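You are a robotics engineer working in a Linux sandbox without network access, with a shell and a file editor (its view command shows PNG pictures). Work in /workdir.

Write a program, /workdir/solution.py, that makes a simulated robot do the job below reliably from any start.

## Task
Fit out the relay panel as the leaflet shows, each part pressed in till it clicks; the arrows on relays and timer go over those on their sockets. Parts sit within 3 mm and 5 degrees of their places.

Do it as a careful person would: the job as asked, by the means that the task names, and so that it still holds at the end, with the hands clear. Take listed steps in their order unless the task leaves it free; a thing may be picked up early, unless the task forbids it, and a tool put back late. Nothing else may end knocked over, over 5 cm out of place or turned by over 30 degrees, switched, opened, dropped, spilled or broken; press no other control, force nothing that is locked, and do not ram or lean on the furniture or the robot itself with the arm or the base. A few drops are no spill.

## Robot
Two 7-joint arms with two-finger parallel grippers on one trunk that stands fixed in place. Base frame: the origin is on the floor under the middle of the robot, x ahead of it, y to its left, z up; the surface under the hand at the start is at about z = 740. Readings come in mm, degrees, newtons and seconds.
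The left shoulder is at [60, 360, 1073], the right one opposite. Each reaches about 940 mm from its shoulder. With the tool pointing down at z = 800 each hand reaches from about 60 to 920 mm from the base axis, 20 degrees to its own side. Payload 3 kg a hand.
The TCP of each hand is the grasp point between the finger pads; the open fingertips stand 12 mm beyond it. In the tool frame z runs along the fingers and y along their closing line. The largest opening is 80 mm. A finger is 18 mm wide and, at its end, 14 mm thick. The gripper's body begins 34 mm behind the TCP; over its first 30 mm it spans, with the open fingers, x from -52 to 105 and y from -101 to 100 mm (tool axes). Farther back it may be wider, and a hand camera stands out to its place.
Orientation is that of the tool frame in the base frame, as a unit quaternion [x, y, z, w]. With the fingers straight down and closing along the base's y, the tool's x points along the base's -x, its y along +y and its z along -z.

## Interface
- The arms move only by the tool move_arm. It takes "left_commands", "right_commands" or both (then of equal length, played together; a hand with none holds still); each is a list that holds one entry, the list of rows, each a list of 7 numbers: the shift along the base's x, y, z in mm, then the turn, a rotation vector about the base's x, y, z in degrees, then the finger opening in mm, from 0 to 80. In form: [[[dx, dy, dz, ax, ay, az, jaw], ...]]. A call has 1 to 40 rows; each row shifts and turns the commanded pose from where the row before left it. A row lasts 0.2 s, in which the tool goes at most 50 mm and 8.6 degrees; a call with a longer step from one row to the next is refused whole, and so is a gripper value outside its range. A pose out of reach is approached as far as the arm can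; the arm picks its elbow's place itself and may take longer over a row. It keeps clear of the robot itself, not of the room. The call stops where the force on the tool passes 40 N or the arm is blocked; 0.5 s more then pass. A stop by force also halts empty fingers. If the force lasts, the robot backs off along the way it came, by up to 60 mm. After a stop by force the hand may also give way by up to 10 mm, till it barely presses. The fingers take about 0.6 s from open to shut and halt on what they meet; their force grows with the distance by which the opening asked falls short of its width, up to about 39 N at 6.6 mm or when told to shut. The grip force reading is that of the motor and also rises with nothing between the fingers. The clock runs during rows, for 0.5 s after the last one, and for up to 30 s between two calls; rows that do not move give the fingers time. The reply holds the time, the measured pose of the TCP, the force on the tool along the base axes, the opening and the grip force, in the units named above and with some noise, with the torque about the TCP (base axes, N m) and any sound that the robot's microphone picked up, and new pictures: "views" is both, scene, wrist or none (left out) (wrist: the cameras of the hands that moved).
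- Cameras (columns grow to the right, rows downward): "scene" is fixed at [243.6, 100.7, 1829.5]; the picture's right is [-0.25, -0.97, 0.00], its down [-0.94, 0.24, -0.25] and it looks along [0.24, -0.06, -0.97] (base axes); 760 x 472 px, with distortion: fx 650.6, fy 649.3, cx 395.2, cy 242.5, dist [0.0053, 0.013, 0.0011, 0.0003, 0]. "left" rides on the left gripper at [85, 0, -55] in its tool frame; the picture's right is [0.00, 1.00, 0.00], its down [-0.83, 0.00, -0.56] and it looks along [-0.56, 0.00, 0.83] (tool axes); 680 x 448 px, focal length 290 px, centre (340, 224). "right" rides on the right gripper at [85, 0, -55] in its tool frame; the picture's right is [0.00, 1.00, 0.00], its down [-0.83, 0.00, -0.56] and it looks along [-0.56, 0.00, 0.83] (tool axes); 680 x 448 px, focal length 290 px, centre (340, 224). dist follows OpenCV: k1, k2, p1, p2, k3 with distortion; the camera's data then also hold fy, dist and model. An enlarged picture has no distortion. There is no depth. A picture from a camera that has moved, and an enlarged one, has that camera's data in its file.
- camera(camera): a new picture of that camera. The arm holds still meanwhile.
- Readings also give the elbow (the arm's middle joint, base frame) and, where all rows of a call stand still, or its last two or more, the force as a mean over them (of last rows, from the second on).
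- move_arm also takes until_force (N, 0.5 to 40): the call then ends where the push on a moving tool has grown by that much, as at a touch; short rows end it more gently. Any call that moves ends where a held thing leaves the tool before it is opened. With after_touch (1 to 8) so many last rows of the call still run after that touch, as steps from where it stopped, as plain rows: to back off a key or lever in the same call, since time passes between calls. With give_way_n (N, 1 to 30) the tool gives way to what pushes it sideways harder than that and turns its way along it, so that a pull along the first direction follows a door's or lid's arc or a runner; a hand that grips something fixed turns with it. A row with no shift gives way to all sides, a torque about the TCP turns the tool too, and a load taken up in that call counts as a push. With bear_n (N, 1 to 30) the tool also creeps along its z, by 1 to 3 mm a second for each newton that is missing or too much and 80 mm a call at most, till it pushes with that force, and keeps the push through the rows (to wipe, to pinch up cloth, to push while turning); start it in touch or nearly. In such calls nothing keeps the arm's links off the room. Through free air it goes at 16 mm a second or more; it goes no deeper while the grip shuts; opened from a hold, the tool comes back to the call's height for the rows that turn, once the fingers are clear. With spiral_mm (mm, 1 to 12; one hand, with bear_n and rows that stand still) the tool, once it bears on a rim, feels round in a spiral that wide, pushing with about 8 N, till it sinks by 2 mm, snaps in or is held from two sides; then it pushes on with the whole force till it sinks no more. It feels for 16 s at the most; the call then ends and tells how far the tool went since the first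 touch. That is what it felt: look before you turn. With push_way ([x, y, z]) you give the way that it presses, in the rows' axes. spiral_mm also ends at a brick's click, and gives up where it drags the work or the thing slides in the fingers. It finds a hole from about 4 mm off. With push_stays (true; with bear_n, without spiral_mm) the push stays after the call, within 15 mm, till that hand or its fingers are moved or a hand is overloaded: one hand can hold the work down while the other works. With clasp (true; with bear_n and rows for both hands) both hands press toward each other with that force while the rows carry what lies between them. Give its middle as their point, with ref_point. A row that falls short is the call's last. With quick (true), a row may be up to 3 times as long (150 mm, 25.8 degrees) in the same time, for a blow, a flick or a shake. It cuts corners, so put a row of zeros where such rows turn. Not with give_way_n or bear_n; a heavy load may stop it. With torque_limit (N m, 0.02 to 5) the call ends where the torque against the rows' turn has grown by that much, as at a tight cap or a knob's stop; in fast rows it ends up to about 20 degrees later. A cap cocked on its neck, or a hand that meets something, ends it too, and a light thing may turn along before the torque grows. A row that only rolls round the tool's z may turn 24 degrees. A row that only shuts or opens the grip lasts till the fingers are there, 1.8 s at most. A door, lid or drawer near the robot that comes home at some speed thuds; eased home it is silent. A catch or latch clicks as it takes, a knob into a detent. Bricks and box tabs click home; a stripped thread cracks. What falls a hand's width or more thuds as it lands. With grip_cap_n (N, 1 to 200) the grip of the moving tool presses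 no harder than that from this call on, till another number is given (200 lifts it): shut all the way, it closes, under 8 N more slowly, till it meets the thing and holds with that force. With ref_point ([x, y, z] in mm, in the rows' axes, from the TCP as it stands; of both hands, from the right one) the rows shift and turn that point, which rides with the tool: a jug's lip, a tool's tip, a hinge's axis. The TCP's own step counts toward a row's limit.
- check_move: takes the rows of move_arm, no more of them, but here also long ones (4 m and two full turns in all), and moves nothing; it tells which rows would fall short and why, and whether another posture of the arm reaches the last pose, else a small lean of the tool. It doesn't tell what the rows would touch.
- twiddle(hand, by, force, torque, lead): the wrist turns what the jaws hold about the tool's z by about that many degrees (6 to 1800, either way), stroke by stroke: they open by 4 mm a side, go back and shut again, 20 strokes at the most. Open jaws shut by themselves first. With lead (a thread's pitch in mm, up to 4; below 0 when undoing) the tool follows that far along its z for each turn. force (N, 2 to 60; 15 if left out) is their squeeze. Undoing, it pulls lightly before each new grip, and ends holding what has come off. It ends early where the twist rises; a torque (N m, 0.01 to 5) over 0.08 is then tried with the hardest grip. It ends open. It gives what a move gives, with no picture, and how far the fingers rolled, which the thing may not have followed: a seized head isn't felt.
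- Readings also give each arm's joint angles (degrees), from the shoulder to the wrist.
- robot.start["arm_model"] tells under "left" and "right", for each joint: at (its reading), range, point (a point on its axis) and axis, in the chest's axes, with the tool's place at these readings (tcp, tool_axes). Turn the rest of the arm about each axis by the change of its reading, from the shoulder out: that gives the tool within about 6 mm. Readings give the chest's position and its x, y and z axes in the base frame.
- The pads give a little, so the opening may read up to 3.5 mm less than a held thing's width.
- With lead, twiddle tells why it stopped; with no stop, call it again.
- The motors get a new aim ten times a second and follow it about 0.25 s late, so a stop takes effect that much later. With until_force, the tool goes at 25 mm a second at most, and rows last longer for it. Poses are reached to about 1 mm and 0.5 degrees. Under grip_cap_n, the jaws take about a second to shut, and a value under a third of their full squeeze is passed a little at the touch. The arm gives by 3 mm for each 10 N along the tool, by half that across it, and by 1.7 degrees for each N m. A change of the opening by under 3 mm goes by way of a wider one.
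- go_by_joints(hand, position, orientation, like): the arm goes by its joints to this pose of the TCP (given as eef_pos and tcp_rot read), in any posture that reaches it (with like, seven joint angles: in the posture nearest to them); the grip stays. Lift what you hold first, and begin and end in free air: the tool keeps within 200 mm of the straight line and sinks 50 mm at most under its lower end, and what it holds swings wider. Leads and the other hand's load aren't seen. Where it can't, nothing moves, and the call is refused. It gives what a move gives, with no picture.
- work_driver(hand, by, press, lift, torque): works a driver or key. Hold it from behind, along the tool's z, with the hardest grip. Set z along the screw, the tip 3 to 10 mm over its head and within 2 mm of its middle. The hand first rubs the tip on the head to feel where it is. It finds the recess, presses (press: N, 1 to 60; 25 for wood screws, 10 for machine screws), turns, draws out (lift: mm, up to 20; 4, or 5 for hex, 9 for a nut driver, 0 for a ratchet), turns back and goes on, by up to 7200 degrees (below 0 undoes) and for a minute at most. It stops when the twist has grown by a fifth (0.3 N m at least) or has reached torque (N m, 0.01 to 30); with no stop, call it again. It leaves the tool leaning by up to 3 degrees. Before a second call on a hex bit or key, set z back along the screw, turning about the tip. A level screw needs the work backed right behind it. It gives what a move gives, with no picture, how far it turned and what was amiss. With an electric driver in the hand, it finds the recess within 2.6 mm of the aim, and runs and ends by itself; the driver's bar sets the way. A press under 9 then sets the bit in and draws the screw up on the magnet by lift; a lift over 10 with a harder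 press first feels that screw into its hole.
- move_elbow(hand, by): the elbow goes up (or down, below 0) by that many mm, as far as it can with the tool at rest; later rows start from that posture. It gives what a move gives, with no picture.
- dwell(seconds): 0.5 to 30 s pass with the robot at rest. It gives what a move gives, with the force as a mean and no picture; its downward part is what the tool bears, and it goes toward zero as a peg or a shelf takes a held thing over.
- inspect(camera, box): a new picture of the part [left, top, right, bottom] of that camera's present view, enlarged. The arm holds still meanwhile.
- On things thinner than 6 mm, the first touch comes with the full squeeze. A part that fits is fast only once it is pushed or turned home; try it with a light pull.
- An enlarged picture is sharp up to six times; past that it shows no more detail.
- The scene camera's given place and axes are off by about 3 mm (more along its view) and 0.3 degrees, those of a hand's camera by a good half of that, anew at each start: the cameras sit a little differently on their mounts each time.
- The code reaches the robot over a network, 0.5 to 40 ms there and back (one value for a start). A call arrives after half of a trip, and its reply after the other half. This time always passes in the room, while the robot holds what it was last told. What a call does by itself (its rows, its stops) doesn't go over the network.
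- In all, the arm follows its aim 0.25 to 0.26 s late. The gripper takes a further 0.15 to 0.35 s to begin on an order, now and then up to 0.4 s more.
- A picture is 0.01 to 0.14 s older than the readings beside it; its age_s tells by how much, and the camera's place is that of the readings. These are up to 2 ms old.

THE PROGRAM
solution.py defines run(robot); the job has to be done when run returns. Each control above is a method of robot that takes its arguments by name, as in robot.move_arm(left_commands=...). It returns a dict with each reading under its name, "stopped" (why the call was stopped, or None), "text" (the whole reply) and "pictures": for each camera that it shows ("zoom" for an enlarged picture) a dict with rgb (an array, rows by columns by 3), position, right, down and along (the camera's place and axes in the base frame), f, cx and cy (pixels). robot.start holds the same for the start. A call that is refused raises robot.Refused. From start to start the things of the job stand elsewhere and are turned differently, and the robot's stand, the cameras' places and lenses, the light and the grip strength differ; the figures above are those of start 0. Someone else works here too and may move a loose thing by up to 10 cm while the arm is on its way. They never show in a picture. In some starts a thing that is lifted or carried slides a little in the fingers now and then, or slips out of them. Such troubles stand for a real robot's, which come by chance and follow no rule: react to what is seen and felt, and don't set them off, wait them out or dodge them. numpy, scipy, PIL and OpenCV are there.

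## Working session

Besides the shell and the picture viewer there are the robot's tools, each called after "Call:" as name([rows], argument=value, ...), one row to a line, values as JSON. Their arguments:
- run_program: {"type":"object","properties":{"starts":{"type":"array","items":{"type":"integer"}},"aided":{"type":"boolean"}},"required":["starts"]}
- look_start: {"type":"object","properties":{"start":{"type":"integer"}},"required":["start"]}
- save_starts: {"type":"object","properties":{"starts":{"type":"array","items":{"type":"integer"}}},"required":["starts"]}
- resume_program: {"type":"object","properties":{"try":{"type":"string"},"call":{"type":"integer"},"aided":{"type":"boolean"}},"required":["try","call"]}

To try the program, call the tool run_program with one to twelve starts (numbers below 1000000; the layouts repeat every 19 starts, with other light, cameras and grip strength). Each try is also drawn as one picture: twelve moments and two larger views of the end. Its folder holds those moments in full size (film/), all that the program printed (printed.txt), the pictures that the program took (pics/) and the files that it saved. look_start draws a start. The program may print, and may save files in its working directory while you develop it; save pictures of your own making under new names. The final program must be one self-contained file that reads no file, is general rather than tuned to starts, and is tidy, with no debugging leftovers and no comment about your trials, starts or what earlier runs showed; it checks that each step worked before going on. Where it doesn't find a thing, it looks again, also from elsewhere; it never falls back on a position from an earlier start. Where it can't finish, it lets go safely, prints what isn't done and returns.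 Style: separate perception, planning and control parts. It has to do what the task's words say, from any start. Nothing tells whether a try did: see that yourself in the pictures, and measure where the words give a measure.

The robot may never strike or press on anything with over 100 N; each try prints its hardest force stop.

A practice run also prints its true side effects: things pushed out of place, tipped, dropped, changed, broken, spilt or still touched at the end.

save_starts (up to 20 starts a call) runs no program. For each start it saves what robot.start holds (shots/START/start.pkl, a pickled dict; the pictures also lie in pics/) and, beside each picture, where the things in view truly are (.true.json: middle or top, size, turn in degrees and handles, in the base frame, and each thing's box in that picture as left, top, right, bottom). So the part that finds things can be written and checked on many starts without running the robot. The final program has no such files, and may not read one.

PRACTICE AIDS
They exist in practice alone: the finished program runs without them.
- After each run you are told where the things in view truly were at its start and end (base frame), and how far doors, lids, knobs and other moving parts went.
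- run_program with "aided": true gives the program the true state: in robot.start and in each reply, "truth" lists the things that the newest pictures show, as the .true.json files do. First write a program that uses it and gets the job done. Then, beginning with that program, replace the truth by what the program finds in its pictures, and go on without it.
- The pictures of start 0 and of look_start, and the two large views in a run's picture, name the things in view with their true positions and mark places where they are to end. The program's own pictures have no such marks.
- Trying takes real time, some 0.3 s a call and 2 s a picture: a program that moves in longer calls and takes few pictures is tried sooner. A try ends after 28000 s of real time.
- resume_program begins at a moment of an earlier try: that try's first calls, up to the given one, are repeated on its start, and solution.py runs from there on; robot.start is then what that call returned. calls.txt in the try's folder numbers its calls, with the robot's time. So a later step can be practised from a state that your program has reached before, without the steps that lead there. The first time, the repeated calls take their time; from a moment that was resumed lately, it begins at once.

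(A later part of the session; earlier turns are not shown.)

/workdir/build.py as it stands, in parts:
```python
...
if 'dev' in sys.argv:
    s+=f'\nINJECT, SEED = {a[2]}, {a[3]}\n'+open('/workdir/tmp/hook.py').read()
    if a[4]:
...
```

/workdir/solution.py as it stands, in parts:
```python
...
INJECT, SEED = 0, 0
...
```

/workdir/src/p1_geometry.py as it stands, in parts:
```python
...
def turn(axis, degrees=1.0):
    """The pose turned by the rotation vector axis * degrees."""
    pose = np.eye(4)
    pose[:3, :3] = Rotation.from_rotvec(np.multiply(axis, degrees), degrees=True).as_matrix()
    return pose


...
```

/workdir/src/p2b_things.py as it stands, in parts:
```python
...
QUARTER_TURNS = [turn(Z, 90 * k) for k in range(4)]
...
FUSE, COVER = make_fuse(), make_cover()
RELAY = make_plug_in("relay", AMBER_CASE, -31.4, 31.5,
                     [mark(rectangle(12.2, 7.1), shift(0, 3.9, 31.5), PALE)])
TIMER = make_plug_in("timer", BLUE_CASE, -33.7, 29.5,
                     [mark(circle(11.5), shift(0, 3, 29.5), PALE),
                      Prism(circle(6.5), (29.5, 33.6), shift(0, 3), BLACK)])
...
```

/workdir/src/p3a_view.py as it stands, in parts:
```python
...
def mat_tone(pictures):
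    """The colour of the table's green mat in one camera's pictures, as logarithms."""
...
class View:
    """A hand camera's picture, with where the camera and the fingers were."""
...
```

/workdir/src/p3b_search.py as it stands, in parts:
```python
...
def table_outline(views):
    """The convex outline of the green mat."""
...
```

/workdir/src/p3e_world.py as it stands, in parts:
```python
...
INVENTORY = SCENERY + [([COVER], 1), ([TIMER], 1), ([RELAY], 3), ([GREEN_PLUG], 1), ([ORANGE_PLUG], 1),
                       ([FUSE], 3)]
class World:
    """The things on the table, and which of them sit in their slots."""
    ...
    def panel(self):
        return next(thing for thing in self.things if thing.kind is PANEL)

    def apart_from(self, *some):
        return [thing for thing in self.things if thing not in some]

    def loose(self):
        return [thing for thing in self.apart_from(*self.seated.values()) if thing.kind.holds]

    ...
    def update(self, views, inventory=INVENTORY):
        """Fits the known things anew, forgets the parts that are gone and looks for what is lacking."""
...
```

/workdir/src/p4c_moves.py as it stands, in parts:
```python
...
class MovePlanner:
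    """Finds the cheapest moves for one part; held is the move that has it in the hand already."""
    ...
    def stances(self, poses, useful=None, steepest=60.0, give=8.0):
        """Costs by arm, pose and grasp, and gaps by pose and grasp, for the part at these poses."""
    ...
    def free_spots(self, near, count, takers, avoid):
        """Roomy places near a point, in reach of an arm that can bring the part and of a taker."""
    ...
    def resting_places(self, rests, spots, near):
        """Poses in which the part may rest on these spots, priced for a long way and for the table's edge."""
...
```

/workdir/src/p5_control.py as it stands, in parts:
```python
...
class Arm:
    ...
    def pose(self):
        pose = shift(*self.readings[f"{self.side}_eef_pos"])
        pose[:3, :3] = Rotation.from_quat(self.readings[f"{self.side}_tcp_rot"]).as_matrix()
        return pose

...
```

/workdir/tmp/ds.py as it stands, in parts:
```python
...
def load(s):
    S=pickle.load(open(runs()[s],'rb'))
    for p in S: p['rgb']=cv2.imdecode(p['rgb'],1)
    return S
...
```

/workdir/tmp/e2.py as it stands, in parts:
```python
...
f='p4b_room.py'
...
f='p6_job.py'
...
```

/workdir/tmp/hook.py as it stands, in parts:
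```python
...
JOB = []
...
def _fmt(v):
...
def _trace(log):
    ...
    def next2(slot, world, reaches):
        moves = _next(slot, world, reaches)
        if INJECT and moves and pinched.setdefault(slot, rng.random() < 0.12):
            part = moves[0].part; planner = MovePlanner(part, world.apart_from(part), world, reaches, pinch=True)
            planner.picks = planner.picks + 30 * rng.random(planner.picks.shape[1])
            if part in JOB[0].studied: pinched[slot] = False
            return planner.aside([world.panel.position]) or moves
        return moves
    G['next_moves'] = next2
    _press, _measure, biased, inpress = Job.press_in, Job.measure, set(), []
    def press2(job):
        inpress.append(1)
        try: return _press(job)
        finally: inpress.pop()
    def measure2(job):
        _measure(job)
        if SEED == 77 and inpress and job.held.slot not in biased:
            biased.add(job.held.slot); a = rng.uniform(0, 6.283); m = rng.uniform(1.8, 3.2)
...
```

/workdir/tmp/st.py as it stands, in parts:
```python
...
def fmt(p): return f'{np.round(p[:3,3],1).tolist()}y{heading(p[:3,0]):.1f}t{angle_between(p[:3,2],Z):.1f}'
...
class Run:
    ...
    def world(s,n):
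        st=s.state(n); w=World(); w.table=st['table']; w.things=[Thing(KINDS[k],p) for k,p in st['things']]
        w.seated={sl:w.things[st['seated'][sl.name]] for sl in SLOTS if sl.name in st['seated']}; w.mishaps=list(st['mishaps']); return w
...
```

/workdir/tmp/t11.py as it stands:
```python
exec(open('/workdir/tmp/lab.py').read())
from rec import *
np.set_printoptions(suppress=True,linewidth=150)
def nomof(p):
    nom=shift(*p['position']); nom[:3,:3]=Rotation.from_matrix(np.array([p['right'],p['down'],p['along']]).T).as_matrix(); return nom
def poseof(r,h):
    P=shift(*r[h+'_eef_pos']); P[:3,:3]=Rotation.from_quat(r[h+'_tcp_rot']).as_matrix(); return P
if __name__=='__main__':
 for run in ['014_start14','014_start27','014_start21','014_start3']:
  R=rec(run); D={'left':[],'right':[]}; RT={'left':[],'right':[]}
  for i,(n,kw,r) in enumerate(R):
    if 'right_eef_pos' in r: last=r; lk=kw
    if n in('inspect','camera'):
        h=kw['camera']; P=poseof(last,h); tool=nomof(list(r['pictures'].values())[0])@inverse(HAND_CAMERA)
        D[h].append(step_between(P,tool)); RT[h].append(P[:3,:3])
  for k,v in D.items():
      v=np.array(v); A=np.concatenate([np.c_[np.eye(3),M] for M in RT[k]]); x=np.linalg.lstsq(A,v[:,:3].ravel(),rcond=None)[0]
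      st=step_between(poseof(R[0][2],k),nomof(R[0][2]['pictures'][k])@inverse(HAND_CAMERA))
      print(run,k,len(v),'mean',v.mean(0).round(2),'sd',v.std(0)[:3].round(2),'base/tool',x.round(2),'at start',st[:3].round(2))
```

View /workdir/tmp/m.png

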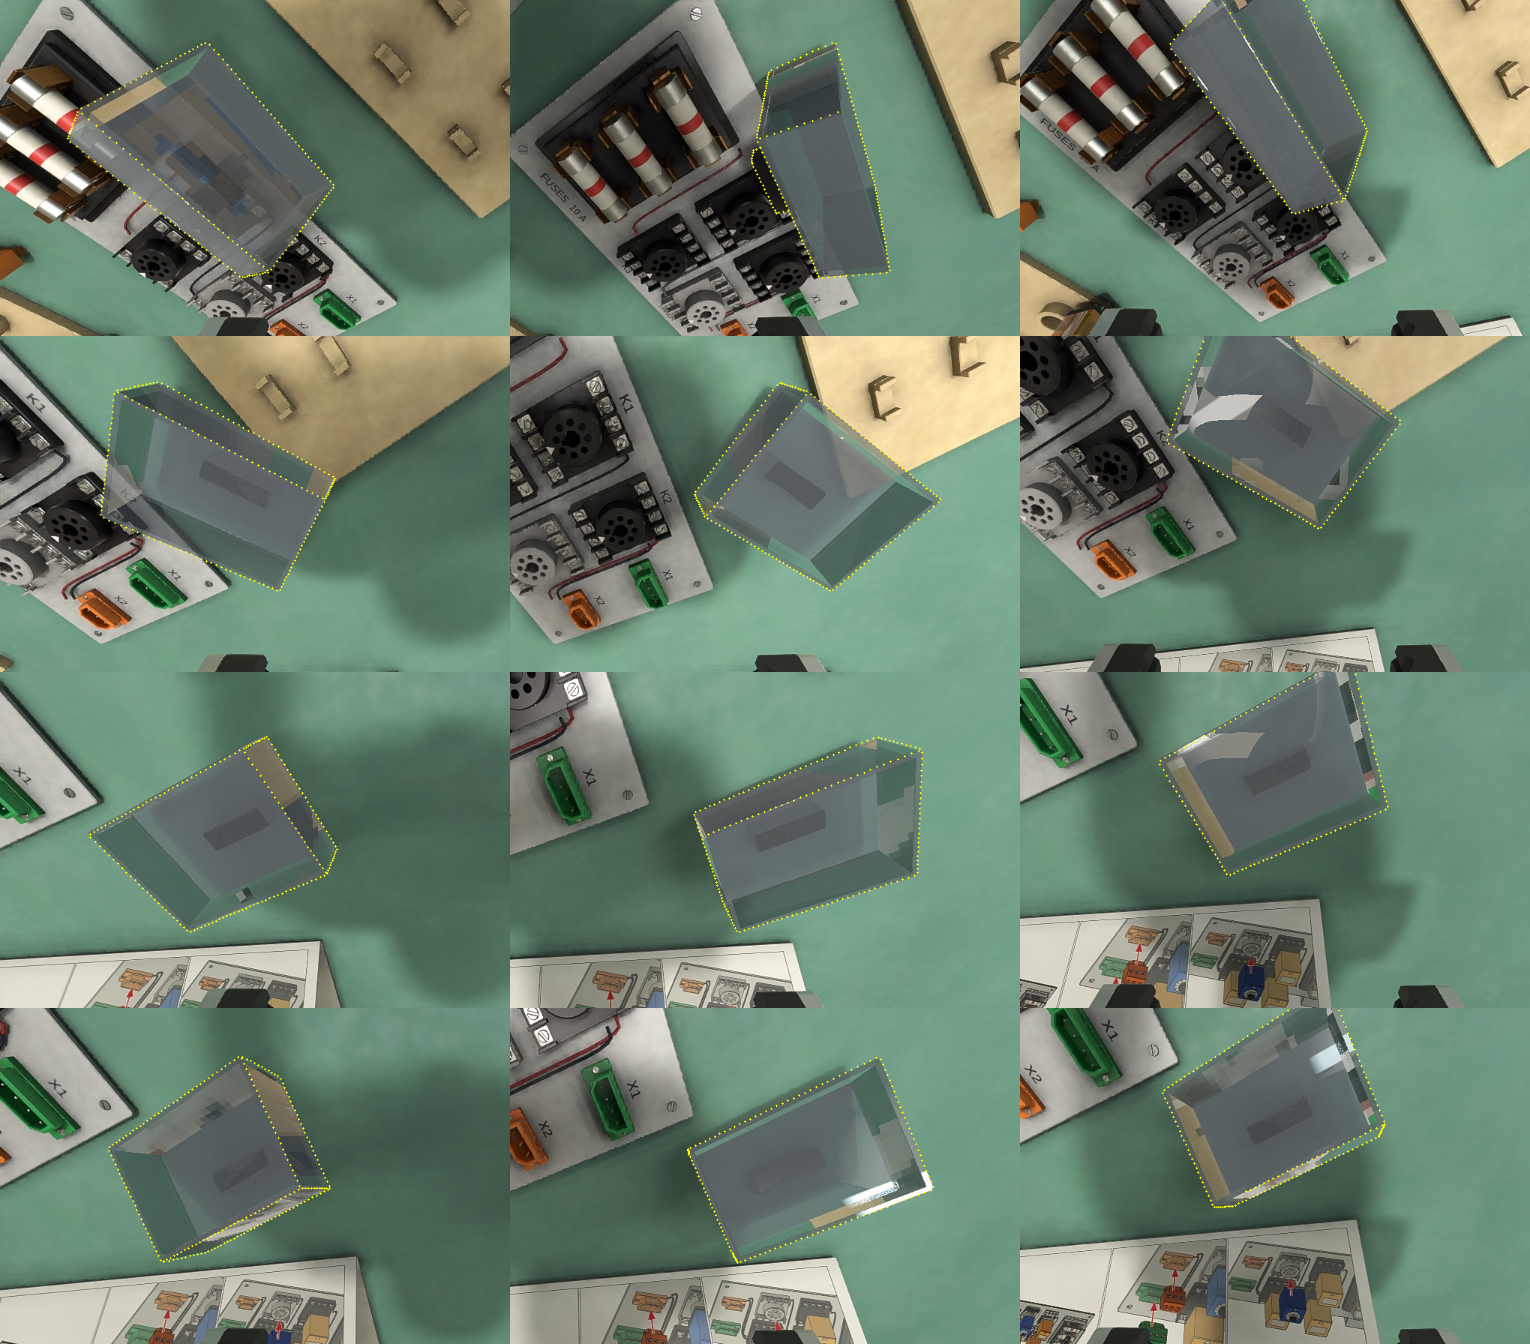

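```bash
cd /workdir; cat > tmp/cv2.py <<'EOF'
exec(open('/workdir/tmp/st.py').read())
import json,glob,time,sys
for d in sorted(glob.glob('/workdir/runs/02[56]_*'))[int(sys.argv[1])::2]:
    fs_=sorted(glob.glob(d+'/pics/*.png'),key=lambda f:int(f.split('/')[-1].split('_')[0]))[3:11]
    def P(f): p=json.load(open(f[:-4]+'.json')); p['rgb']=cv2.imread(f)[...,::-1].copy(); return p
    ps=[P(f) for f in fs_]; sv=[View(p,80,mat_tone(g)) for g in (ps[:4],ps[4:]) for p in g]
    w=World(); w.table=table_outline(sv); t=time.time(); w.update(sv,INVENTORY[:4])
    print(d[-8:],[fmt(t.pose) for t in w.things if t.kind is COVER],len(w.things),[fmt(t.pose) for t in w.doubts],round(time.time()-t),flush=True)
EOF
export OMP_NUM_THREADS=1; python3 tmp/cv2.py 0 > tmp/o1 & python3 tmp/cv2.py 1 > tmp/o2; wait; cat tmp/o1 tmp/o2
```

```text
Traceback (most recent call last):
  File "/workdir/tmp/cv2.py", line 1, in <module>
    exec(open('/workdir/tmp/st.py').read())
    ~~~~^^^^^^^^^^^^^^^^^^^^^^^^^^^^^^^^^^^
  File "<string>", line 1, in <module>
  File "<string>", line 1, in <module>
  File "<string>", line 2, in <module>
  File "/workdir/tmp/ds.py", line 1, in <module>
    import pickle,cv2,glob,re,numpy as np
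  File "/workdir/tmp/cv2.py", line 1, in <module>
    exec(open('/workdir/tmp/st.py').read())
    ~~~~^^^^^^^^^^^^^^^^^^^^^^^^^^^^^^^^^^^
  File "<string>", line 1, in <module>
  File "<string>", line 1, in <module>
  File "<string>", line 4, in <module>
  File "/workdir/src/p2b_things.py", line 152, in <module>
    FUSE, COVER = make_fuse(), make_cover()
                  ~~~~~~~~~^^
  File "/workdir/src/p2b_things.py", line 105, in make_fuse
    return Kind("fuse", [Prism(circle(r), x, ALONG_X, colour) for r, x, colour in pieces], RED_BAND, 4.0,
  File "<string>", line 15, in __init__
  File "/workdir/src/p2b_things.py", line 59, in __post_init__
    self.skin = np.concatenate([self.corners] + [solid.patches(self.grain)[0] for solid in self.bulk])
                                                 ~~~~~~~~~~~~~^^^^^^^^^^^^
  File "/workdir/src/p2a_shapes.py", line 69, in patches
    area = cv2.contourArea(self.outline.astype(np.float32)) / len(cap) * self.frame[:3, 2]
           ^^^^^^^^^^^^^^^
AttributeError: module 'cv2' has no attribute 'contourArea' (consider renaming '/workdir/tmp/cv2.py' if it has the same name as a library you intended to import)
Traceback (most recent call last):
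  File "/workdir/tmp/cv2.py", line 1, in <module>
    exec(open('/workdir/tmp/st.py').read())
    ~~~~^^^^^^^^^^^^^^^^^^^^^^^^^^^^^^^^^^^
  File "<string>", line 1, in <module>
  File "<string>", line 1, in <module>
  File "<string>", line 2, in <module>
  File "/workdir/tmp/ds.py", line 1, in <module>
    import pickle,cv2,glob,re,numpy as np
  File "/workdir/tmp/cv2.py", line 1, in <module>
    exec(open('/workdir/tmp/st.py').read())
    ~~~~^^^^^^^^^^^^^^^^^^^^^^^^^^^^^^^^^^^
  File "<string>", line 1, in <module>
  File "<string>", line 1, in <module>
  File "<string>", line 4, in <module>
  File "/workdir/src/p2b_things.py", line 152, in <module>
    FUSE, COVER = make_fuse(), make_cover()
                  ~~~~~~~~~^^
  File "/workdir/src/p2b_things.py", line 105, in make_fuse
    return Kind("fuse", [Prism(circle(r), x, ALONG_X, colour) for r, x, colour in pieces], RED_BAND, 4.0,
  File "<string>", line 15, in __init__
  File "/workdir/src/p2b_things.py", line 59, in __post_init__
    self.skin = np.concatenate([self.corners] + [solid.patches(self.grain)[0] for solid in self.bulk])
                                                 ~~~~~~~~~~~~~^^^^^^^^^^^^
  File "/workdir/src/p2a_shapes.py", line 69, in patches
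    area = cv2.contourArea(self.outline.astype(np.float32)) / len(cap) * self.frame[:3, 2]
           ^^^^^^^^^^^^^^^
AttributeError: module 'cv2' has no attribute 'contourArea' (consider renaming '/workdir/tmp/cv2.py' if it has the same name as a library you intended to import)
```

```bash
cd /workdir; mv tmp/cv2.py tmp/cov2.py; rm -rf tmp/__pycache__; export OMP_NUM_THREADS=1; python3 tmp/cov2.py 0 > tmp/o1 & python3 tmp/cov2.py 1 > tmp/o2; wait; cat tmp/o1 tmp/o2
```

```text
start100 ['[523.1, 440.0, 775.2]y-108.1t8.4'] 5 [] 11
start102 ['[546.1, 349.7, 777.4]y60.8t0.0'] 5 [] 12
start104 ['[600.3, 440.7, 769.7]y36.9t6.8'] 5 [] 10
start106 ['[549.5, 224.9, 774.6]y66.8t0.0'] 5 [] 10
start108 ['[654.4, 379.7, 776.4]y174.3t0.0'] 5 [] 10
start110 ['[411.8, 374.9, 771.9]y107.8t7.6'] 5 [] 9
start112 ['[564.0, 359.7, 775.6]y-23.9t0.0'] 5 [] 9
start114 ['[397.0, 442.1, 769.8]y107.2t7.8'] 5 [] 9
start116 ['[577.5, 337.8, 772.5]y100.1t0.0'] 5 [] 10
start118 ['[686.1, 259.1, 772.7]y-40.4t3.3'] 5 [] 11
tart5131 ['[608.2, 195.3, 777.7]y84.8t0.0'] 5 [] 11
tart5133 ['[486.0, 312.8, 776.1]y142.6t9.9'] 5 [] 13
start101 ['[353.1, 374.5, 770.6]y77.4t9.3'] 5 [] 10
start103 ['[462.1, 415.9, 772.5]y-94.7t6.9'] 5 [] 11
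start105 ['[765.4, 234.4, 770.8]y-22.7t6.1'] 5 [] 12
start107 ['[493.9, 397.0, 775.8]y9.3t0.0'] 5 [] 9
start109 ['[729.0, 212.8, 775.7]y99.6t0.0'] 5 [] 10
start111 ['[571.8, 287.9, 771.1]y69.4t8.0'] 5 [] 10
start113 ['[566.9, 267.3, 779.5]y60.4t0.0'] 5 [] 9
start115 ['[607.7, 197.7, 773.0]y-94.9t0.0'] 5 [] 11
start117 ['[488.4, 312.9, 772.5]y142.7t10.2'] 5 [] 11
tart5130 ['[397.3, 440.1, 767.8]y107.7t7.4'] 5 [] 9
tart5132 ['[578.1, 336.6, 771.5]y99.9t0.0'] 5 [] 9
tart5134 ['[686.7, 259.9, 775.4]y-40.2t0.0'] 5 [] 12
```

```bash
cd /workdir; cp -r src tmp/src_bak5; python3 - <<'EOF'
s=open('tmp/hook.py').read()
s=s.replace("""    G['next_moves'] = next2
""","""    sab = {}
    def next3(slot, world, reaches):
        parts = [p for p in world.loose() if p.kind is slot.kind]
        if slot.kind is FUSE or len(parts) != 1 or sab.get(slot, 0) > 3 or (slot.kind in (RELAY, TIMER) and sab.setdefault((slot, 'skip'), rng.random() < 0.5)): return _next(slot, world, reaches)
        part = parts[0]
        if part.pose[2, 2] < -0.8 and part in JOB[0].studied:
            sab[slot] = 9; print('SABOTAGE done', _fmt(part), file=log); return _next(slot, world, reaches)
        pl = MovePlanner(part, world.apart_from(part), world, reaches)
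        if not pl.takeable.any(): sab[slot] = 9; return _next(slot, world, reaches)
        spots = pl.free_spots(part.position, 2, pl.takeable, [world.panel.position])
        rests = [turn(X, a) @ q for a in ((90,) if part.pose[2, 2] > 0.7 else (146, 157.5, 168.75, 180)) for q in QUARTER_TURNS]
        if part.kind is COVER and part.pose[2, 2] > 0.7: rests = [turn(X, a) @ q for a in (90, 112.5) for q in QUARTER_TURNS]
        places, prices = pl.resting_places(rests, spots, part.position)
        costs, gaps = pl.stances(places, np.isfinite(pl.picks).any(axis=0))
        moves = pl.moves(places, costs + (prices + 30 * np.array([p[2, 2] for p in places]) + 4 * rng.random(len(places)))[:, None], gaps)
        if not moves: sab[slot] = 9; print('SABOTAGE none', _fmt(part), file=log); return _next(slot, world, reaches)
        if part in JOB[0].studied: sab[slot] = sab.get(slot, 0) + 1; print('SABOTAGE move', _fmt(part), file=log)
        return moves
    G['next_moves'] = next3 if SEED == 55 else next2
""")
open('tmp/hook.py','w').write(s)
EOF
python3 build.py dev 0 55
```

```text
2438 lines
```

Call:
run_program(starts=[120,121,122,123], aided=true)

```text
start 120: the program ran to its end; ended at 2075 s after 1180 calls; force stops 0; side effects: none; picture: runs/027_start120/film.png
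truly, at the start (base frame, mm): relay panel middle [497.0, 91.0, 759.0], turned -164.0 degrees; cartridge fuse middle [620.0, 261.0, 747.0], turned 108.0 degrees; cartridge fuse middle [334.0, 265.0, 747.0], turned 124.0 degrees; cartridge fuse middle [419.0, 273.0, 757.0], turned -173.0 degrees; fuse cover middle [352.0, 375.0, 775.0], turned 77.0 degrees; amber relay middle [567.0, -92.0, 757.0], turned 163.0 degrees; amber relay middle [557.0, -334.0, 781.0], turned -53.0 degrees; amber relay middle [350.0, -118.0, 771.0], turned 0.0 degrees; blue timer middle [532.0, -64.0, 774.0], turned -119.0 degrees; green terminal plug middle [520.0, -204.0, 764.0], turned -48.0 degrees; orange terminal plug middle [571.0, -204.0, 764.0], turned 129.0 degrees; fuse board middle [474.0, 320.0, 750.0], turned -90.0 degrees; relay board middle [474.0, -240.0, 752.0], turned -90.0 degrees; relay panel leaflet middle [818.0, 54.0, 873.0], turned -97.0 degrees
truly, at the end (base frame, mm): relay panel middle [496.0, 90.0, 759.0], turned -164.0 degrees; cartridge fuse middle [589.0, 116.0, 773.0], turned 16.0 degrees; cartridge fuse middle [598.0, 84.0, 773.0], turned -164.0 degrees; cartridge fuse middle [580.0, 148.0, 773.0], turned -164.0 degrees; fuse cover middle [589.0, 116.0, 779.0], turned -164.0 degrees; amber relay middle [497.0, 125.0, 787.0], turned -164.0 degrees; amber relay middle [454.0, 43.0, 787.0], turned -164.0 degrees; amber relay middle [515.0, 60.0, 787.0], turned -164.0 degrees; blue timer middle [435.0, 108.0, 789.0], turned -164.0 degrees; green terminal plug middle [393.0, 30.0, 767.0], turned -164.0 degrees; orange terminal plug middle [377.0, 88.0, 767.0], turned -164.0 degrees
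#515 relay K2: things do not lie as they did
#1180 All parts are home.
real 1948 cpu 510

start 121: the program ran to its end; ended at 2651 s after 1470 calls; force stops 0; side effects: none; picture: runs/027_start121/film.png
truly, at the start (base frame, mm): relay panel middle [670.0, -21.0, 759.0], turned -101.0 degrees; cartridge fuse middle [687.0, 251.0, 757.0], turned -79.0 degrees; cartridge fuse middle [466.0, 9.0, 747.0], turned 128.0 degrees; cartridge fuse middle [452.0, 131.0, 747.0], turned 162.0 degrees; fuse cover middle [546.0, 348.0, 775.0], turned -119.0 degrees; amber relay middle [413.0, -234.0, 771.0], turned -19.0 degrees; amber relay middle [483.0, -123.0, 771.0], turned -34.0 degrees; amber relay middle [759.0, -256.0, 757.0], turned -101.0 degrees; blue timer middle [526.0, -398.0, 784.0], turned 42.0 degrees; green terminal plug middle [633.0, -392.0, 764.0], turned 164.0 degrees; orange terminal plug middle [432.0, -174.0, 755.0], turned -106.0 degrees; fuse board middle [600.0, 285.0, 750.0], turned -91.0 degrees; relay board middle [580.0, -313.0, 752.0], turned -88.0 degrees
truly, at the end (base frame, mm): relay panel middle [670.0, -21.0, 759.0], turned -101.0 degrees; cartridge fuse middle [655.0, 79.0, 773.0], turned -101.0 degrees; cartridge fuse middle [720.0, 67.0, 773.0], turned 79.0 degrees; cartridge fuse middle [687.0, 73.0, 773.0], turned 79.0 degrees; fuse cover middle [687.0, 74.0, 779.0], turned 79.0 degrees; amber relay middle [693.0, -80.0, 787.0], turned -100.0 degrees; amber relay middle [705.0, -17.0, 787.0], turned -101.0 degrees; amber relay middle [638.0, -5.0, 787.0], turned -100.0 degrees; blue timer middle [627.0, -68.0, 789.0], turned -101.0 degrees; green terminal plug middle [678.0, -140.0, 768.0],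 turned -101.0 degrees; orange terminal plug middle [619.0, -129.0, 767.0], turned -100.0 degrees
#624 relay K3: the part left the fingers on the way
#625 The relay is out of the fingers.
#1470 All parts are home.
real 2481 cpu 691

start 122: the program ran to its end; ended at 1932 s after 1143 calls; force stops 0; side effects: none; picture: runs/027_start122/film.png
truly, at the start (base frame, mm): relay panel middle [607.0, 48.0, 759.0], turned -89.0 degrees; cartridge fuse middle [727.0, 102.0, 747.0], turned 12.0 degrees; cartridge fuse middle [654.0, 376.0, 757.0], turned -65.0 degrees; cartridge fuse middle [500.0, 250.0, 757.0], turned 125.0 degrees; fuse cover middle [463.0, 414.0, 773.0], turned -95.0 degrees; amber relay middle [590.0, -327.0, 781.0], turned 4.0 degrees; amber relay middle [462.0, -62.0, 771.0], turned 10.0 degrees; amber relay middle [490.0, -8.0, 771.0], turned -69.0 degrees; blue timer middle [422.0, -202.0, 774.0], turned -177.0 degrees; green terminal plug middle [694.0, -289.0, 764.0], turned 114.0 degrees; orange terminal plug middle [413.0, -28.0, 755.0], turned 138.0 degrees; relay board middle [608.0, -260.0, 752.0], turned -104.0 degrees; fuse board middle [580.0, 341.0, 750.0], turned -87.0 degrees; relay panel leaflet middle [916.0, -33.0, 873.0], turned -87.0 degrees
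truly, at the end (base frame, mm): relay panel middle [607.0, 48.0, 759.0], turned -89.0 degrees; cartridge fuse middle [604.0, 144.0, 773.0], turned 91.0 degrees; cartridge fuse middle [637.0, 145.0, 773.0], turned -89.0 degrees; cartridge fuse middle [571.0, 144.0, 773.0], turned 91.0 degrees; fuse cover middle [604.0, 144.0, 779.0], turned 91.0 degrees; amber relay middle [572.0, 58.0, 787.0], turned -89.0 degrees; amber relay middle [642.0, -5.0, 787.0], turned -89.0 degrees; amber relay middle [640.0, 59.0, 787.0], turned -89.0 degrees; blue timer middle [574.0, -6.0, 789.0], turned -89.0 degrees; green terminal plug middle [639.0, -66.0, 767.0], turned -89.0 degrees; orange terminal plug middle [579.0, -68.0, 768.0], turned -89.0 degrees
#309 fuse cover: the fuse cover is not in the fingers
#310 The fuse cover is out of the fingers.
#354 fuse cover: the part left the fingers on the way
#355 The fuse cover is out of the fingers.
#996 orange plug X2: the part left the fingers on the way
#997 The orange plug is out of the fingers.
#1143 All parts are home.
real 1760 cpu 433

start 123: the program ran to its end; ended at 2003 s after 1172 calls; force stops 0; side effects: none; picture: runs/027_start123/film.png
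truly, at the start (base frame, mm): relay panel middle [632.0, 44.0, 759.0], turned -99.0 degrees; cartridge fuse middle [504.0, 72.0, 747.0], turned -94.0 degrees; cartridge fuse middle [508.0, 399.0, 757.0], turned -102.0 degrees; cartridge fuse middle [687.0, 314.0, 757.0], turned 95.0 degrees; fuse cover middle [600.0, 441.0, 773.0], turned 37.0 degrees; amber relay middle [591.0, -261.0, 774.0], turned 177.0 degrees; amber relay middle [581.0, -328.0, 781.0], turned 152.0 degrees; amber relay middle [493.0, -299.0, 781.0], turned 108.0 degrees; blue timer middle [727.0, -227.0, 774.0], turned -141.0 degrees; green terminal plug middle [436.0, -20.0, 754.0], turned 169.0 degrees; orange terminal plug middle [440.0, -334.0, 755.0], turned -103.0 degrees; fuse board middle [574.0, 320.0, 750.0], turned -90.0 degrees; relay board middle [574.0, -240.0, 752.0], turned -90.0 degrees
truly, at the end (base frame, mm): relay panel middle [632.0, 43.0, 759.0], turned -99.0 degrees; cartridge fuse middle [680.0, 132.0, 773.0], turned -99.0 degrees; cartridge fuse middle [648.0, 138.0, 773.0], turned -99.0 degrees; cartridge fuse middle [615.0, 143.0, 773.0], turned 81.0 degrees; fuse cover middle [648.0, 138.0, 779.0], turned -99.0 degrees; amber relay middle [600.0, 59.0, 787.0], turned -99.0 degrees; amber relay middle [668.0, 48.0, 787.0], turned -99.0 degrees; amber relay middle [657.0, -15.0, 787.0], turned -99.0 degrees; blue timer middle [590.0, -5.0, 789.0], turned -99.0 degrees; green terminal plug middle [643.0, -76.0, 768.0], turned -99.0 degrees; orange terminal plug middle [585.0, -66.0, 767.0], turned -99.0 degrees
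#1172 All parts are home.
real 1837 cpu 443
```

```bash
cd /workdir; for s in 120 121 122 123; do echo == $s; grep -E "^SABOTAGE|^PRINT|^> pick" runs/027_start$s/log.txt | awk '/front fuse: home/{f=1} f' | sed -E 's/grasp\[[^]]*\]//; s/> pick Move\(//; s/gap[0-9.]+ //; s/rel[0-9.]+ //; s/\[([-0-9]+)\.[0-9], ([-0-9]+)\.[0-9], ([0-9]+)\.[0-9]\]/(\1,\2,\3)/g' | grep -v "^SABOTAGE move" | cut -c1-150; done
```

```text
== 120
PRINT front fuse: home
fuse cover@(351,375,774)y-102.8t9.0 left  lean45.0 w13.6  -> (438,351,801)y-150.0t90.0 None c6.3)
fuse cover@(437,351,802)y-149.5t90.0 left  lean146.2 w73.8  -> (438,504,765)y-150.0t180.0 None c-6.6)
SABOTAGE done fuse cover@(439,504,765)y-150.0t180.0
fuse cover@(439,504,765)y-150.0t180.0 left  lean146.2 w73.8  -> (501,351,801)y-150.0t90.0 None c53.0)
fuse cover@(501,350,802)y-149.5t90.0 left  lean45.0 w13.6  -> (672,288,765)y0.0t0.0 None c17.7)
fuse cover@(672,289,765)y-179.9t0.0 left  lean0.0 w13.6  -> (588,117,779)y-163.9t0.0 fuse cover c0.0)
PRINT fuse cover: home
relay@(350,-118,770)y0.2t0.0 left  lean0.0 w34.0  -> (516,59,787)y-164.2t0.0 relay K1 c0.2)
PRINT relay K1: home
relay@(557,-334,781)y-52.7t0.0 right  lean0.0 w34.0  -> (454,42,787)y-164.2t0.0 relay K2 c0.6)
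PRINT relay K2: things do not lie as they did
relay@(543,-280,770)y-147.4t97.0 right  lean56.3 w34.0  -> (447,-72,771)y-120.0t0.0 None c15.9)
relay@(447,-72,770)y-29.7t0.0 left  lean0.0 w34.0  -> (454,42,787)y-164.3t0.0 relay K2 c0.0)
PRINT relay K2: home
timer@(532,-64,773)y-119.5t0.0 left  lean0.0 w34.0  -> (429,-63,773)y-120.0t0.0 None c0.0)
relay@(566,-92,756)y163.2t90.0 left  lean56.3 w34.0  -> (636,-36,771)y120.0t0.0 None c17.9)
relay@(635,-35,771)y119.9t0.0 left  lean0.0 w34.0  -> (497,125,787)y-164.2t0.0 relay K3 c0.0)
PRINT relay K3: home
timer@(429,-63,773)y-119.7t0.0 right  lean45.0 w34.0  -> (519,-63,757)y90.0t90.0 None c5.1)
SABOTAGE none timer@(518,-63,757)y89.9t90.0
timer@(518,-63,756)y89.3t90.0 right  lean45.0 w34.0  -> (456,-72,773)y-120.0t0.0 None c16.3)
timer@(456,-73,773)y-120.3t0.0 left  lean0.0 w34.0  -> (435,108,789)y-164.3t0.0 timer c0.0)
PRINT timer: home
SABOTAGE none green plug@(521,-203,758)y-48.4t6.7
green plug@(519,-204,764)y-48.2t0.0 left  lean0.0 w15.0  -> (393,29,768)y-164.4t0.0 green plug X1 c1.5)
PRINT green plug X1: home
orange plug@(571,-203,764)y129.2t0.0 right  lean45.0 w15.0  -> (672,-288,752)y-135.0t90.0 None c4.6)
orange plug@(672,-289,752)y112.4t90.0 right  lean123.7 w15.0  -> (672,-288,758)y90.0t157.5 None c-24.9)
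SABOTAGE done orange plug@(671,-295,754)y90.1t180.0
orange plug@(671,-295,754)y90.1t180.0 right  lean157.5 w15.0  -> (753,-270,756)y-90.0t112.5 None c21.1)
orange plug@(752,-270,752)y-138.4t90.0 right  lean101.2 w15.0  -> (573,-54,752)y-105.0t90.0 None c31.4)
orange plug@(574,-55,752)y125.1t90.0 right  lean56.3 w15.0  -> (582,-54,754)y120.0t0.0 None c17.8)
orange plug@(583,-53,754)y119.8t0.0 right  lean0.0 w15.0  -> (376,87,768)y-164.1t0.0 orange plug X2 c1.6)
PRINT orange plug X2: home
PRINT All parts are home.
== 121
PRINT front fuse: home
fuse cover@(546,347,774)y60.6t0.0 left  lean45.0 w13.6  -> (546,468,791)y-30.0t90.0 None c6.1)
fuse cover@(546,468,791)y-30.2t90.0 left  lean146.2 w73.8  -> (546,468,765)y0.0t180.0 None c-6.7)
SABOTAGE done fuse cover@(546,469,765)y-179.9t180.0
fuse cover@(546,469,765)y-179.9t180.0 left  lean146.2 w73.8  -> (627,315,801)y150.0t90.0 None c53.0)
fuse cover@(627,314,801)y149.4t90.0 left  lean45.0 w13.6  -> (798,234,765)y0.0t0.0 None c17.7)
fuse cover@(799,235,764)y-0.2t0.0 left  lean0.0 w13.6  -> (687,73,779)y79.3t0.0 fuse cover c0.0)
PRINT fuse cover: home
relay@(483,-123,770)y-34.3t0.0 left  lean0.0 w34.0  -> (705,-17,787)y-100.6t0.0 relay K1 c0.0)
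PRINT relay K1: home
relay@(413,-234,770)y-19.5t0.0 left  lean0.0 w34.0  -> (693,-80,787)y-100.6t0.0 relay K2 c0.6)
PRINT relay K2: home
relay@(759,-256,756)y52.1t90.0 right  lean101.2 w34.0  -> (780,-369,775)y-90.0t146.0 None c-22.3)
relay@(780,-343,756)y77.0t90.0 right  lean101.2 w34.0  -> (780,-369,775)y90.0t157.5 None c-19.4)
SABOTAGE done relay@(780,-384,772)y89.9t180.0
relay@(780,-384,772)y89.9t180.0 right  lean135.0 w34.0  -> (780,-432,757)y-135.0t90.0 None c37.5)
PRINT relay K3: the part left the fingers on the way
PRINT The relay is out of the fingers.
relay@(840,-419,756)y-115.4t90.0 right  lean90.0 w34.0  -> (780,-378,757)y0.0t90.0 None c29.7)
relay@(779,-378,756)y-0.1t90.0 right  lean45.0 w34.0  -> (744,-225,771)y150.0t0.0 None c15.6)
relay@(744,-225,771)y149.9t0.0 right  lean0.0 w34.0  -> (638,-4,787)y-100.5t0.0 relay K3 c0.0)
PRINT relay K3: home
timer@(526,-397,783)y42.0t0.0 right  lean56.3 w34.0  -> (618,-495,757)y-45.0t90.0 None c4.5)
timer@(618,-494,756)y171.2t90.0 right  lean90.0 w34.0  -> (618,-495,774)y30.0t146.0 None c-20.5)
SABOTAGE done timer@(596,-494,773)y-64.1t162.1
timer@(596,-494,773)y-64.1t162.1 right  lean135.0 w34.0  -> (609,-495,757)y-15.0t90.0 None c34.6)
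timer@(608,-494,757)y-59.6t90.0 right  lean45.0 w34.0  -> (753,-324,773)y150.0t0.0 None c16.1)
timer@(752,-323,773)y150.0t0.0 right  lean0.0 w34.0  -> (626,-67,789)y-100.6t0.0 timer c0.0)
PRINT timer: home
green plug@(633,-391,764)y163.9t0.0 right  lean45.0 w15.0  -> (636,-495,756)y15.0t90.0 None c6.0)
green plug@(635,-494,756)y-163.5t90.0 right  lean123.7 w15.0  -> (636,-495,757)y-150.0t168.7 None c-25.2)
SABOTAGE done green plug@(635,-495,754)y-149.7t180.0
green plug@(635,-495,754)y-149.7t180.0 right  lean146.2 w15.0  -> (726,-486,756)y15.0t90.0 None c40.0)
green plug@(726,-486,755)y-25.9t90.0 right  lean56.3 w15.0  -> (780,-378,754)y-120.0t0.0 None c17.8)
green plug@(779,-378,754)y-119.7t0.0 right  lean0.0 w15.0  -> (678,-140,768)y-100.5t0.0 green plug X1 c1.5)
PRINT green plug X1: home
orange plug@(432,-173,754)y-105.9t0.0 left  lean56.3 w15.0  -> (492,-135,752)y45.0t90.0 None c8.4)
orange plug@(492,-135,751)y-179.2t90.0 left  lean123.7 w15.0  -> (510,-27,758)y0.0t146.0 None c-22.4)
SABOTAGE done orange plug@(498,-26,754)y0.4t180.0
orange plug@(498,-26,754)y0.4t180.0 left  lean157.5 w24.499999999999996  -> (591,-126,761)y90.0t180.0 None c58.8)
orange plug@(590,-126,761)y89.7t180.0 left  lean123.7 w24.499999999999996  -> (465,-72,747)y180.0t90.0 None c43.7)
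orange plug@(465,-70,747)y179.7t90.0 right  lean56.3 w24.499999999999996  -> (519,-99,754)y-120.0t0.0 None c20.3)
orange plug@(521,-99,754)y-119.9t0.0 right  lean0.0 w15.0  -> (619,-129,768)y-100.7t0.0 orange plug X2 c2.3)
PRINT orange plug X2: home
PRINT All parts are home.
== 122
PRINT front fuse: home
fuse cover@(462,414,772)y-94.8t6.5 left  lean45.0 w13.6  -> (537,522,791)y150.0t90.0 None c7.6)
fuse cover@(538,523,791)y-30.5t90.0 left  lean146.2 w73.8  -> (537,522,765)y30.0t180.0 None c-6.7)
PRINT fuse cover: the fuse cover is not in the fingers
PRINT The fuse cover is out of the fingers.
SABOTAGE done fuse cover@(550,547,765)y-29.3t180.0
fuse cover@(550,547,765)y-29.3t180.0 left  lean146.2 w73.8  -> (591,378,801)y-150.0t90.0 None c53.0)
PRINT fuse cover: the part left the fingers on the way
PRINT The fuse cover is out of the fingers.
fuse cover@(572,529,765)y125.6t180.0 left  lean146.2 w73.8  -> (537,369,801)y30.0t90.0 None c53.0)
fuse cover@(537,369,801)y-149.7t90.0 left  lean45.0 w13.6  -> (600,378,775)y150.0t0.0 None c17.7)
fuse cover@(601,379,775)y-29.6t0.0 left  lean0.0 w13.6  -> (604,144,779)y91.6t0.0 fuse cover c0.0)
PRINT fuse cover: home
relay@(490,-7,771)y-69.1t0.0 left  lean0.0 w34.0  -> (640,59,787)y-88.5t0.0 relay K1 c0.0)
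PRINT relay K1: home
relay@(461,-61,771)y10.3t0.0 left  lean0.0 w34.0  -> (642,-4,787)y-88.6t0.0 relay K2 c0.0)
PRINT relay K2: home
relay@(589,-326,781)y3.6t0.0 right  lean0.0 w34.0  -> (572,57,787)y-88.5t0.0 relay K3 c0.0)
PRINT relay K3: home
timer@(421,-201,773)y-177.1t0.0 left  lean0.0 w34.0  -> (574,-6,789)y-88.7t0.0 timer c0.0)
PRINT timer: home
green plug@(693,-288,764)y114.4t0.0 right  lean45.0 w15.0  -> (780,-396,756)y75.0t90.0 None c5.3)
green plug@(779,-395,756)y-122.5t90.0 right  lean112.5 w15.0  -> (807,-342,759)y60.0t157.5 None c-24.3)
SABOTAGE done green plug@(807,-340,753)y60.5t180.0
green plug@(807,-340,753)y60.5t180.0 right  lean146.2 w15.0  -> (780,-396,756)y-135.0t90.0 None c38.0)
green plug@(780,-396,756)y90.4t90.0 right  lean56.3 w15.0  -> (780,-396,754)y-90.0t0.0 None c18.7)
green plug@(780,-395,754)y-90.3t0.0 right  lean0.0 w15.0  -> (639,-66,768)y-88.6t0.0 green plug X1 c1.5)
PRINT green plug X1: home
orange plug@(413,-27,754)y138.3t0.0 right  lean56.3 w15.0  -> (528,-432,752)y15.0t90.0 None c7.6)
orange plug@(527,-431,752)y-117.6t90.0 right  lean123.7 w15.0  -> (528,-432,758)y-30.0t157.5 None c-22.5)
SABOTAGE done orange plug@(529,-432,754)y-30.2t180.0
orange plug@(529,-432,754)y-30.2t180.0 right  lean146.2 w15.0  -> (618,-324,762)y-135.0t90.0 None c36.3)
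PRINT orange plug X2: the part left the fingers on the way
PRINT The orange plug is out of the fingers.
orange plug@(744,-438,747)y-73.6t90.0 right  lean90.0 w24.499999999999996  -> (798,-324,747)y0.0t90.0 None c31.7)
orange plug@(798,-325,747)y-0.7t90.0 right  lean56.3 w24.499999999999996  -> (780,-261,754)y180.0t0.0 None c18.5)
orange plug@(780,-260,754)y179.0t0.0 right  lean0.0 w15.0  -> (579,-67,768)y-88.8t0.0 orange plug X2 c1.5)
PRINT orange plug X2: home
PRINT All parts are home.
== 123
PRINT front fuse: home
fuse cover@(600,441,772)y37.1t7.0 left  lean45.0 w13.6  -> (600,504,791)y30.0t90.0 None c6.1)
fuse cover@(600,504,791)y30.4t90.0 left  lean146.2 w73.8  -> (600,504,765)y60.0t180.0 None c-6.7)
SABOTAGE done fuse cover@(599,505,765)y60.0t180.0
fuse cover@(599,505,765)y60.0t180.0 left  lean146.2 w73.8  -> (600,351,801)y180.0t90.0 None c53.0)
fuse cover@(598,350,801)y-0.1t90.0 left  lean45.0 w13.6  -> (600,351,775)y-30.0t0.0 None c17.7)
fuse cover@(601,351,775)y-30.1t0.0 left  lean0.0 w13.6  -> (647,137,779)y80.8t0.0 fuse cover c0.0)
PRINT fuse cover: home
relay@(580,-327,781)y152.1t0.0 right  lean0.0 w34.0  -> (668,47,787)y-99.1t0.0 relay K1 c0.2)
PRINT relay K1: home
relay@(492,-299,781)y107.7t0.0 right  lean0.0 w34.0  -> (657,-15,787)y-99.3t0.0 relay K2 c1.7)
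PRINT relay K2: home
relay@(591,-260,774)y-4.3t89.4 right  lean90.0 w62.8  -> (600,-423,757)y120.0t90.0 None c38.7)
relay@(599,-424,757)y-59.4t90.0 right  lean45.0 w34.0  -> (582,-225,781)y30.0t0.0 None c15.6)
relay@(581,-225,781)y30.2t0.0 right  lean0.0 w34.0  -> (601,59,787)y-99.3t0.0 relay K3 c0.0)
PRINT relay K3: home
timer@(727,-227,773)y-140.9t0.0 right  lean56.3 w34.0  -> (771,-252,757)y180.0t90.0 None c4.0)
timer@(770,-251,756)y179.8t90.0 right  lean112.5 w34.0  -> (771,-252,774)y150.0t146.0 None c-20.9)
timer@(784,-230,757)y149.9t90.0 right  lean101.2 w34.0  -> (807,-306,774)y150.0t146.0 None c-17.2)
SABOTAGE done timer@(805,-308,774)y60.2t149.5
timer@(805,-308,774)y60.2t149.5 right  lean112.5 w34.0  -> (771,-315,757)y-165.0t90.0 None c30.5)
timer@(771,-314,757)y150.1t90.0 right  lean45.0 w34.0  -> (735,-162,773)y-30.0t0.0 None c15.6)
timer@(734,-162,773)y-29.7t0.0 right  lean0.0 w34.0  -> (590,-4,789)y-99.3t0.0 timer c0.0)
PRINT timer: home
green plug@(436,-20,754)y169.4t0.0 left  lean56.3 w32.1  -> (474,45,747)y90.0t90.0 None c10.2)
green plug@(474,45,747)y90.2t90.0 left  lean112.5 w32.1  -> (483,63,756)y90.0t146.0 None c-15.9)
green plug@(491,63,747)y90.0t90.0 left  lean112.5 w32.1  -> (492,72,756)y90.0t146.0 None c-16.0)
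SABOTAGE none green plug@(501,72,747)y90.0t90.0
green plug@(501,72,747)y90.0t90.0 left  lean56.3 w32.1  -> (555,-72,760)y-90.0t0.0 None c20.9)
green plug@(554,-72,761)y-89.9t0.0 left  lean0.0 w15.0  -> (643,-76,768)y-99.3t0.0 green plug X1 c2.2)
PRINT green plug X1: home
SABOTAGE none orange plug@(442,-332,751)y-100.2t0.0
orange plug@(440,-334,754)y-102.8t0.0 right  lean22.5 w15.0  -> (583,-66,768)y-99.1t0.0 orange plug X2 c15.7)
PRINT orange plug X2: home
PRINT All parts are home.
```

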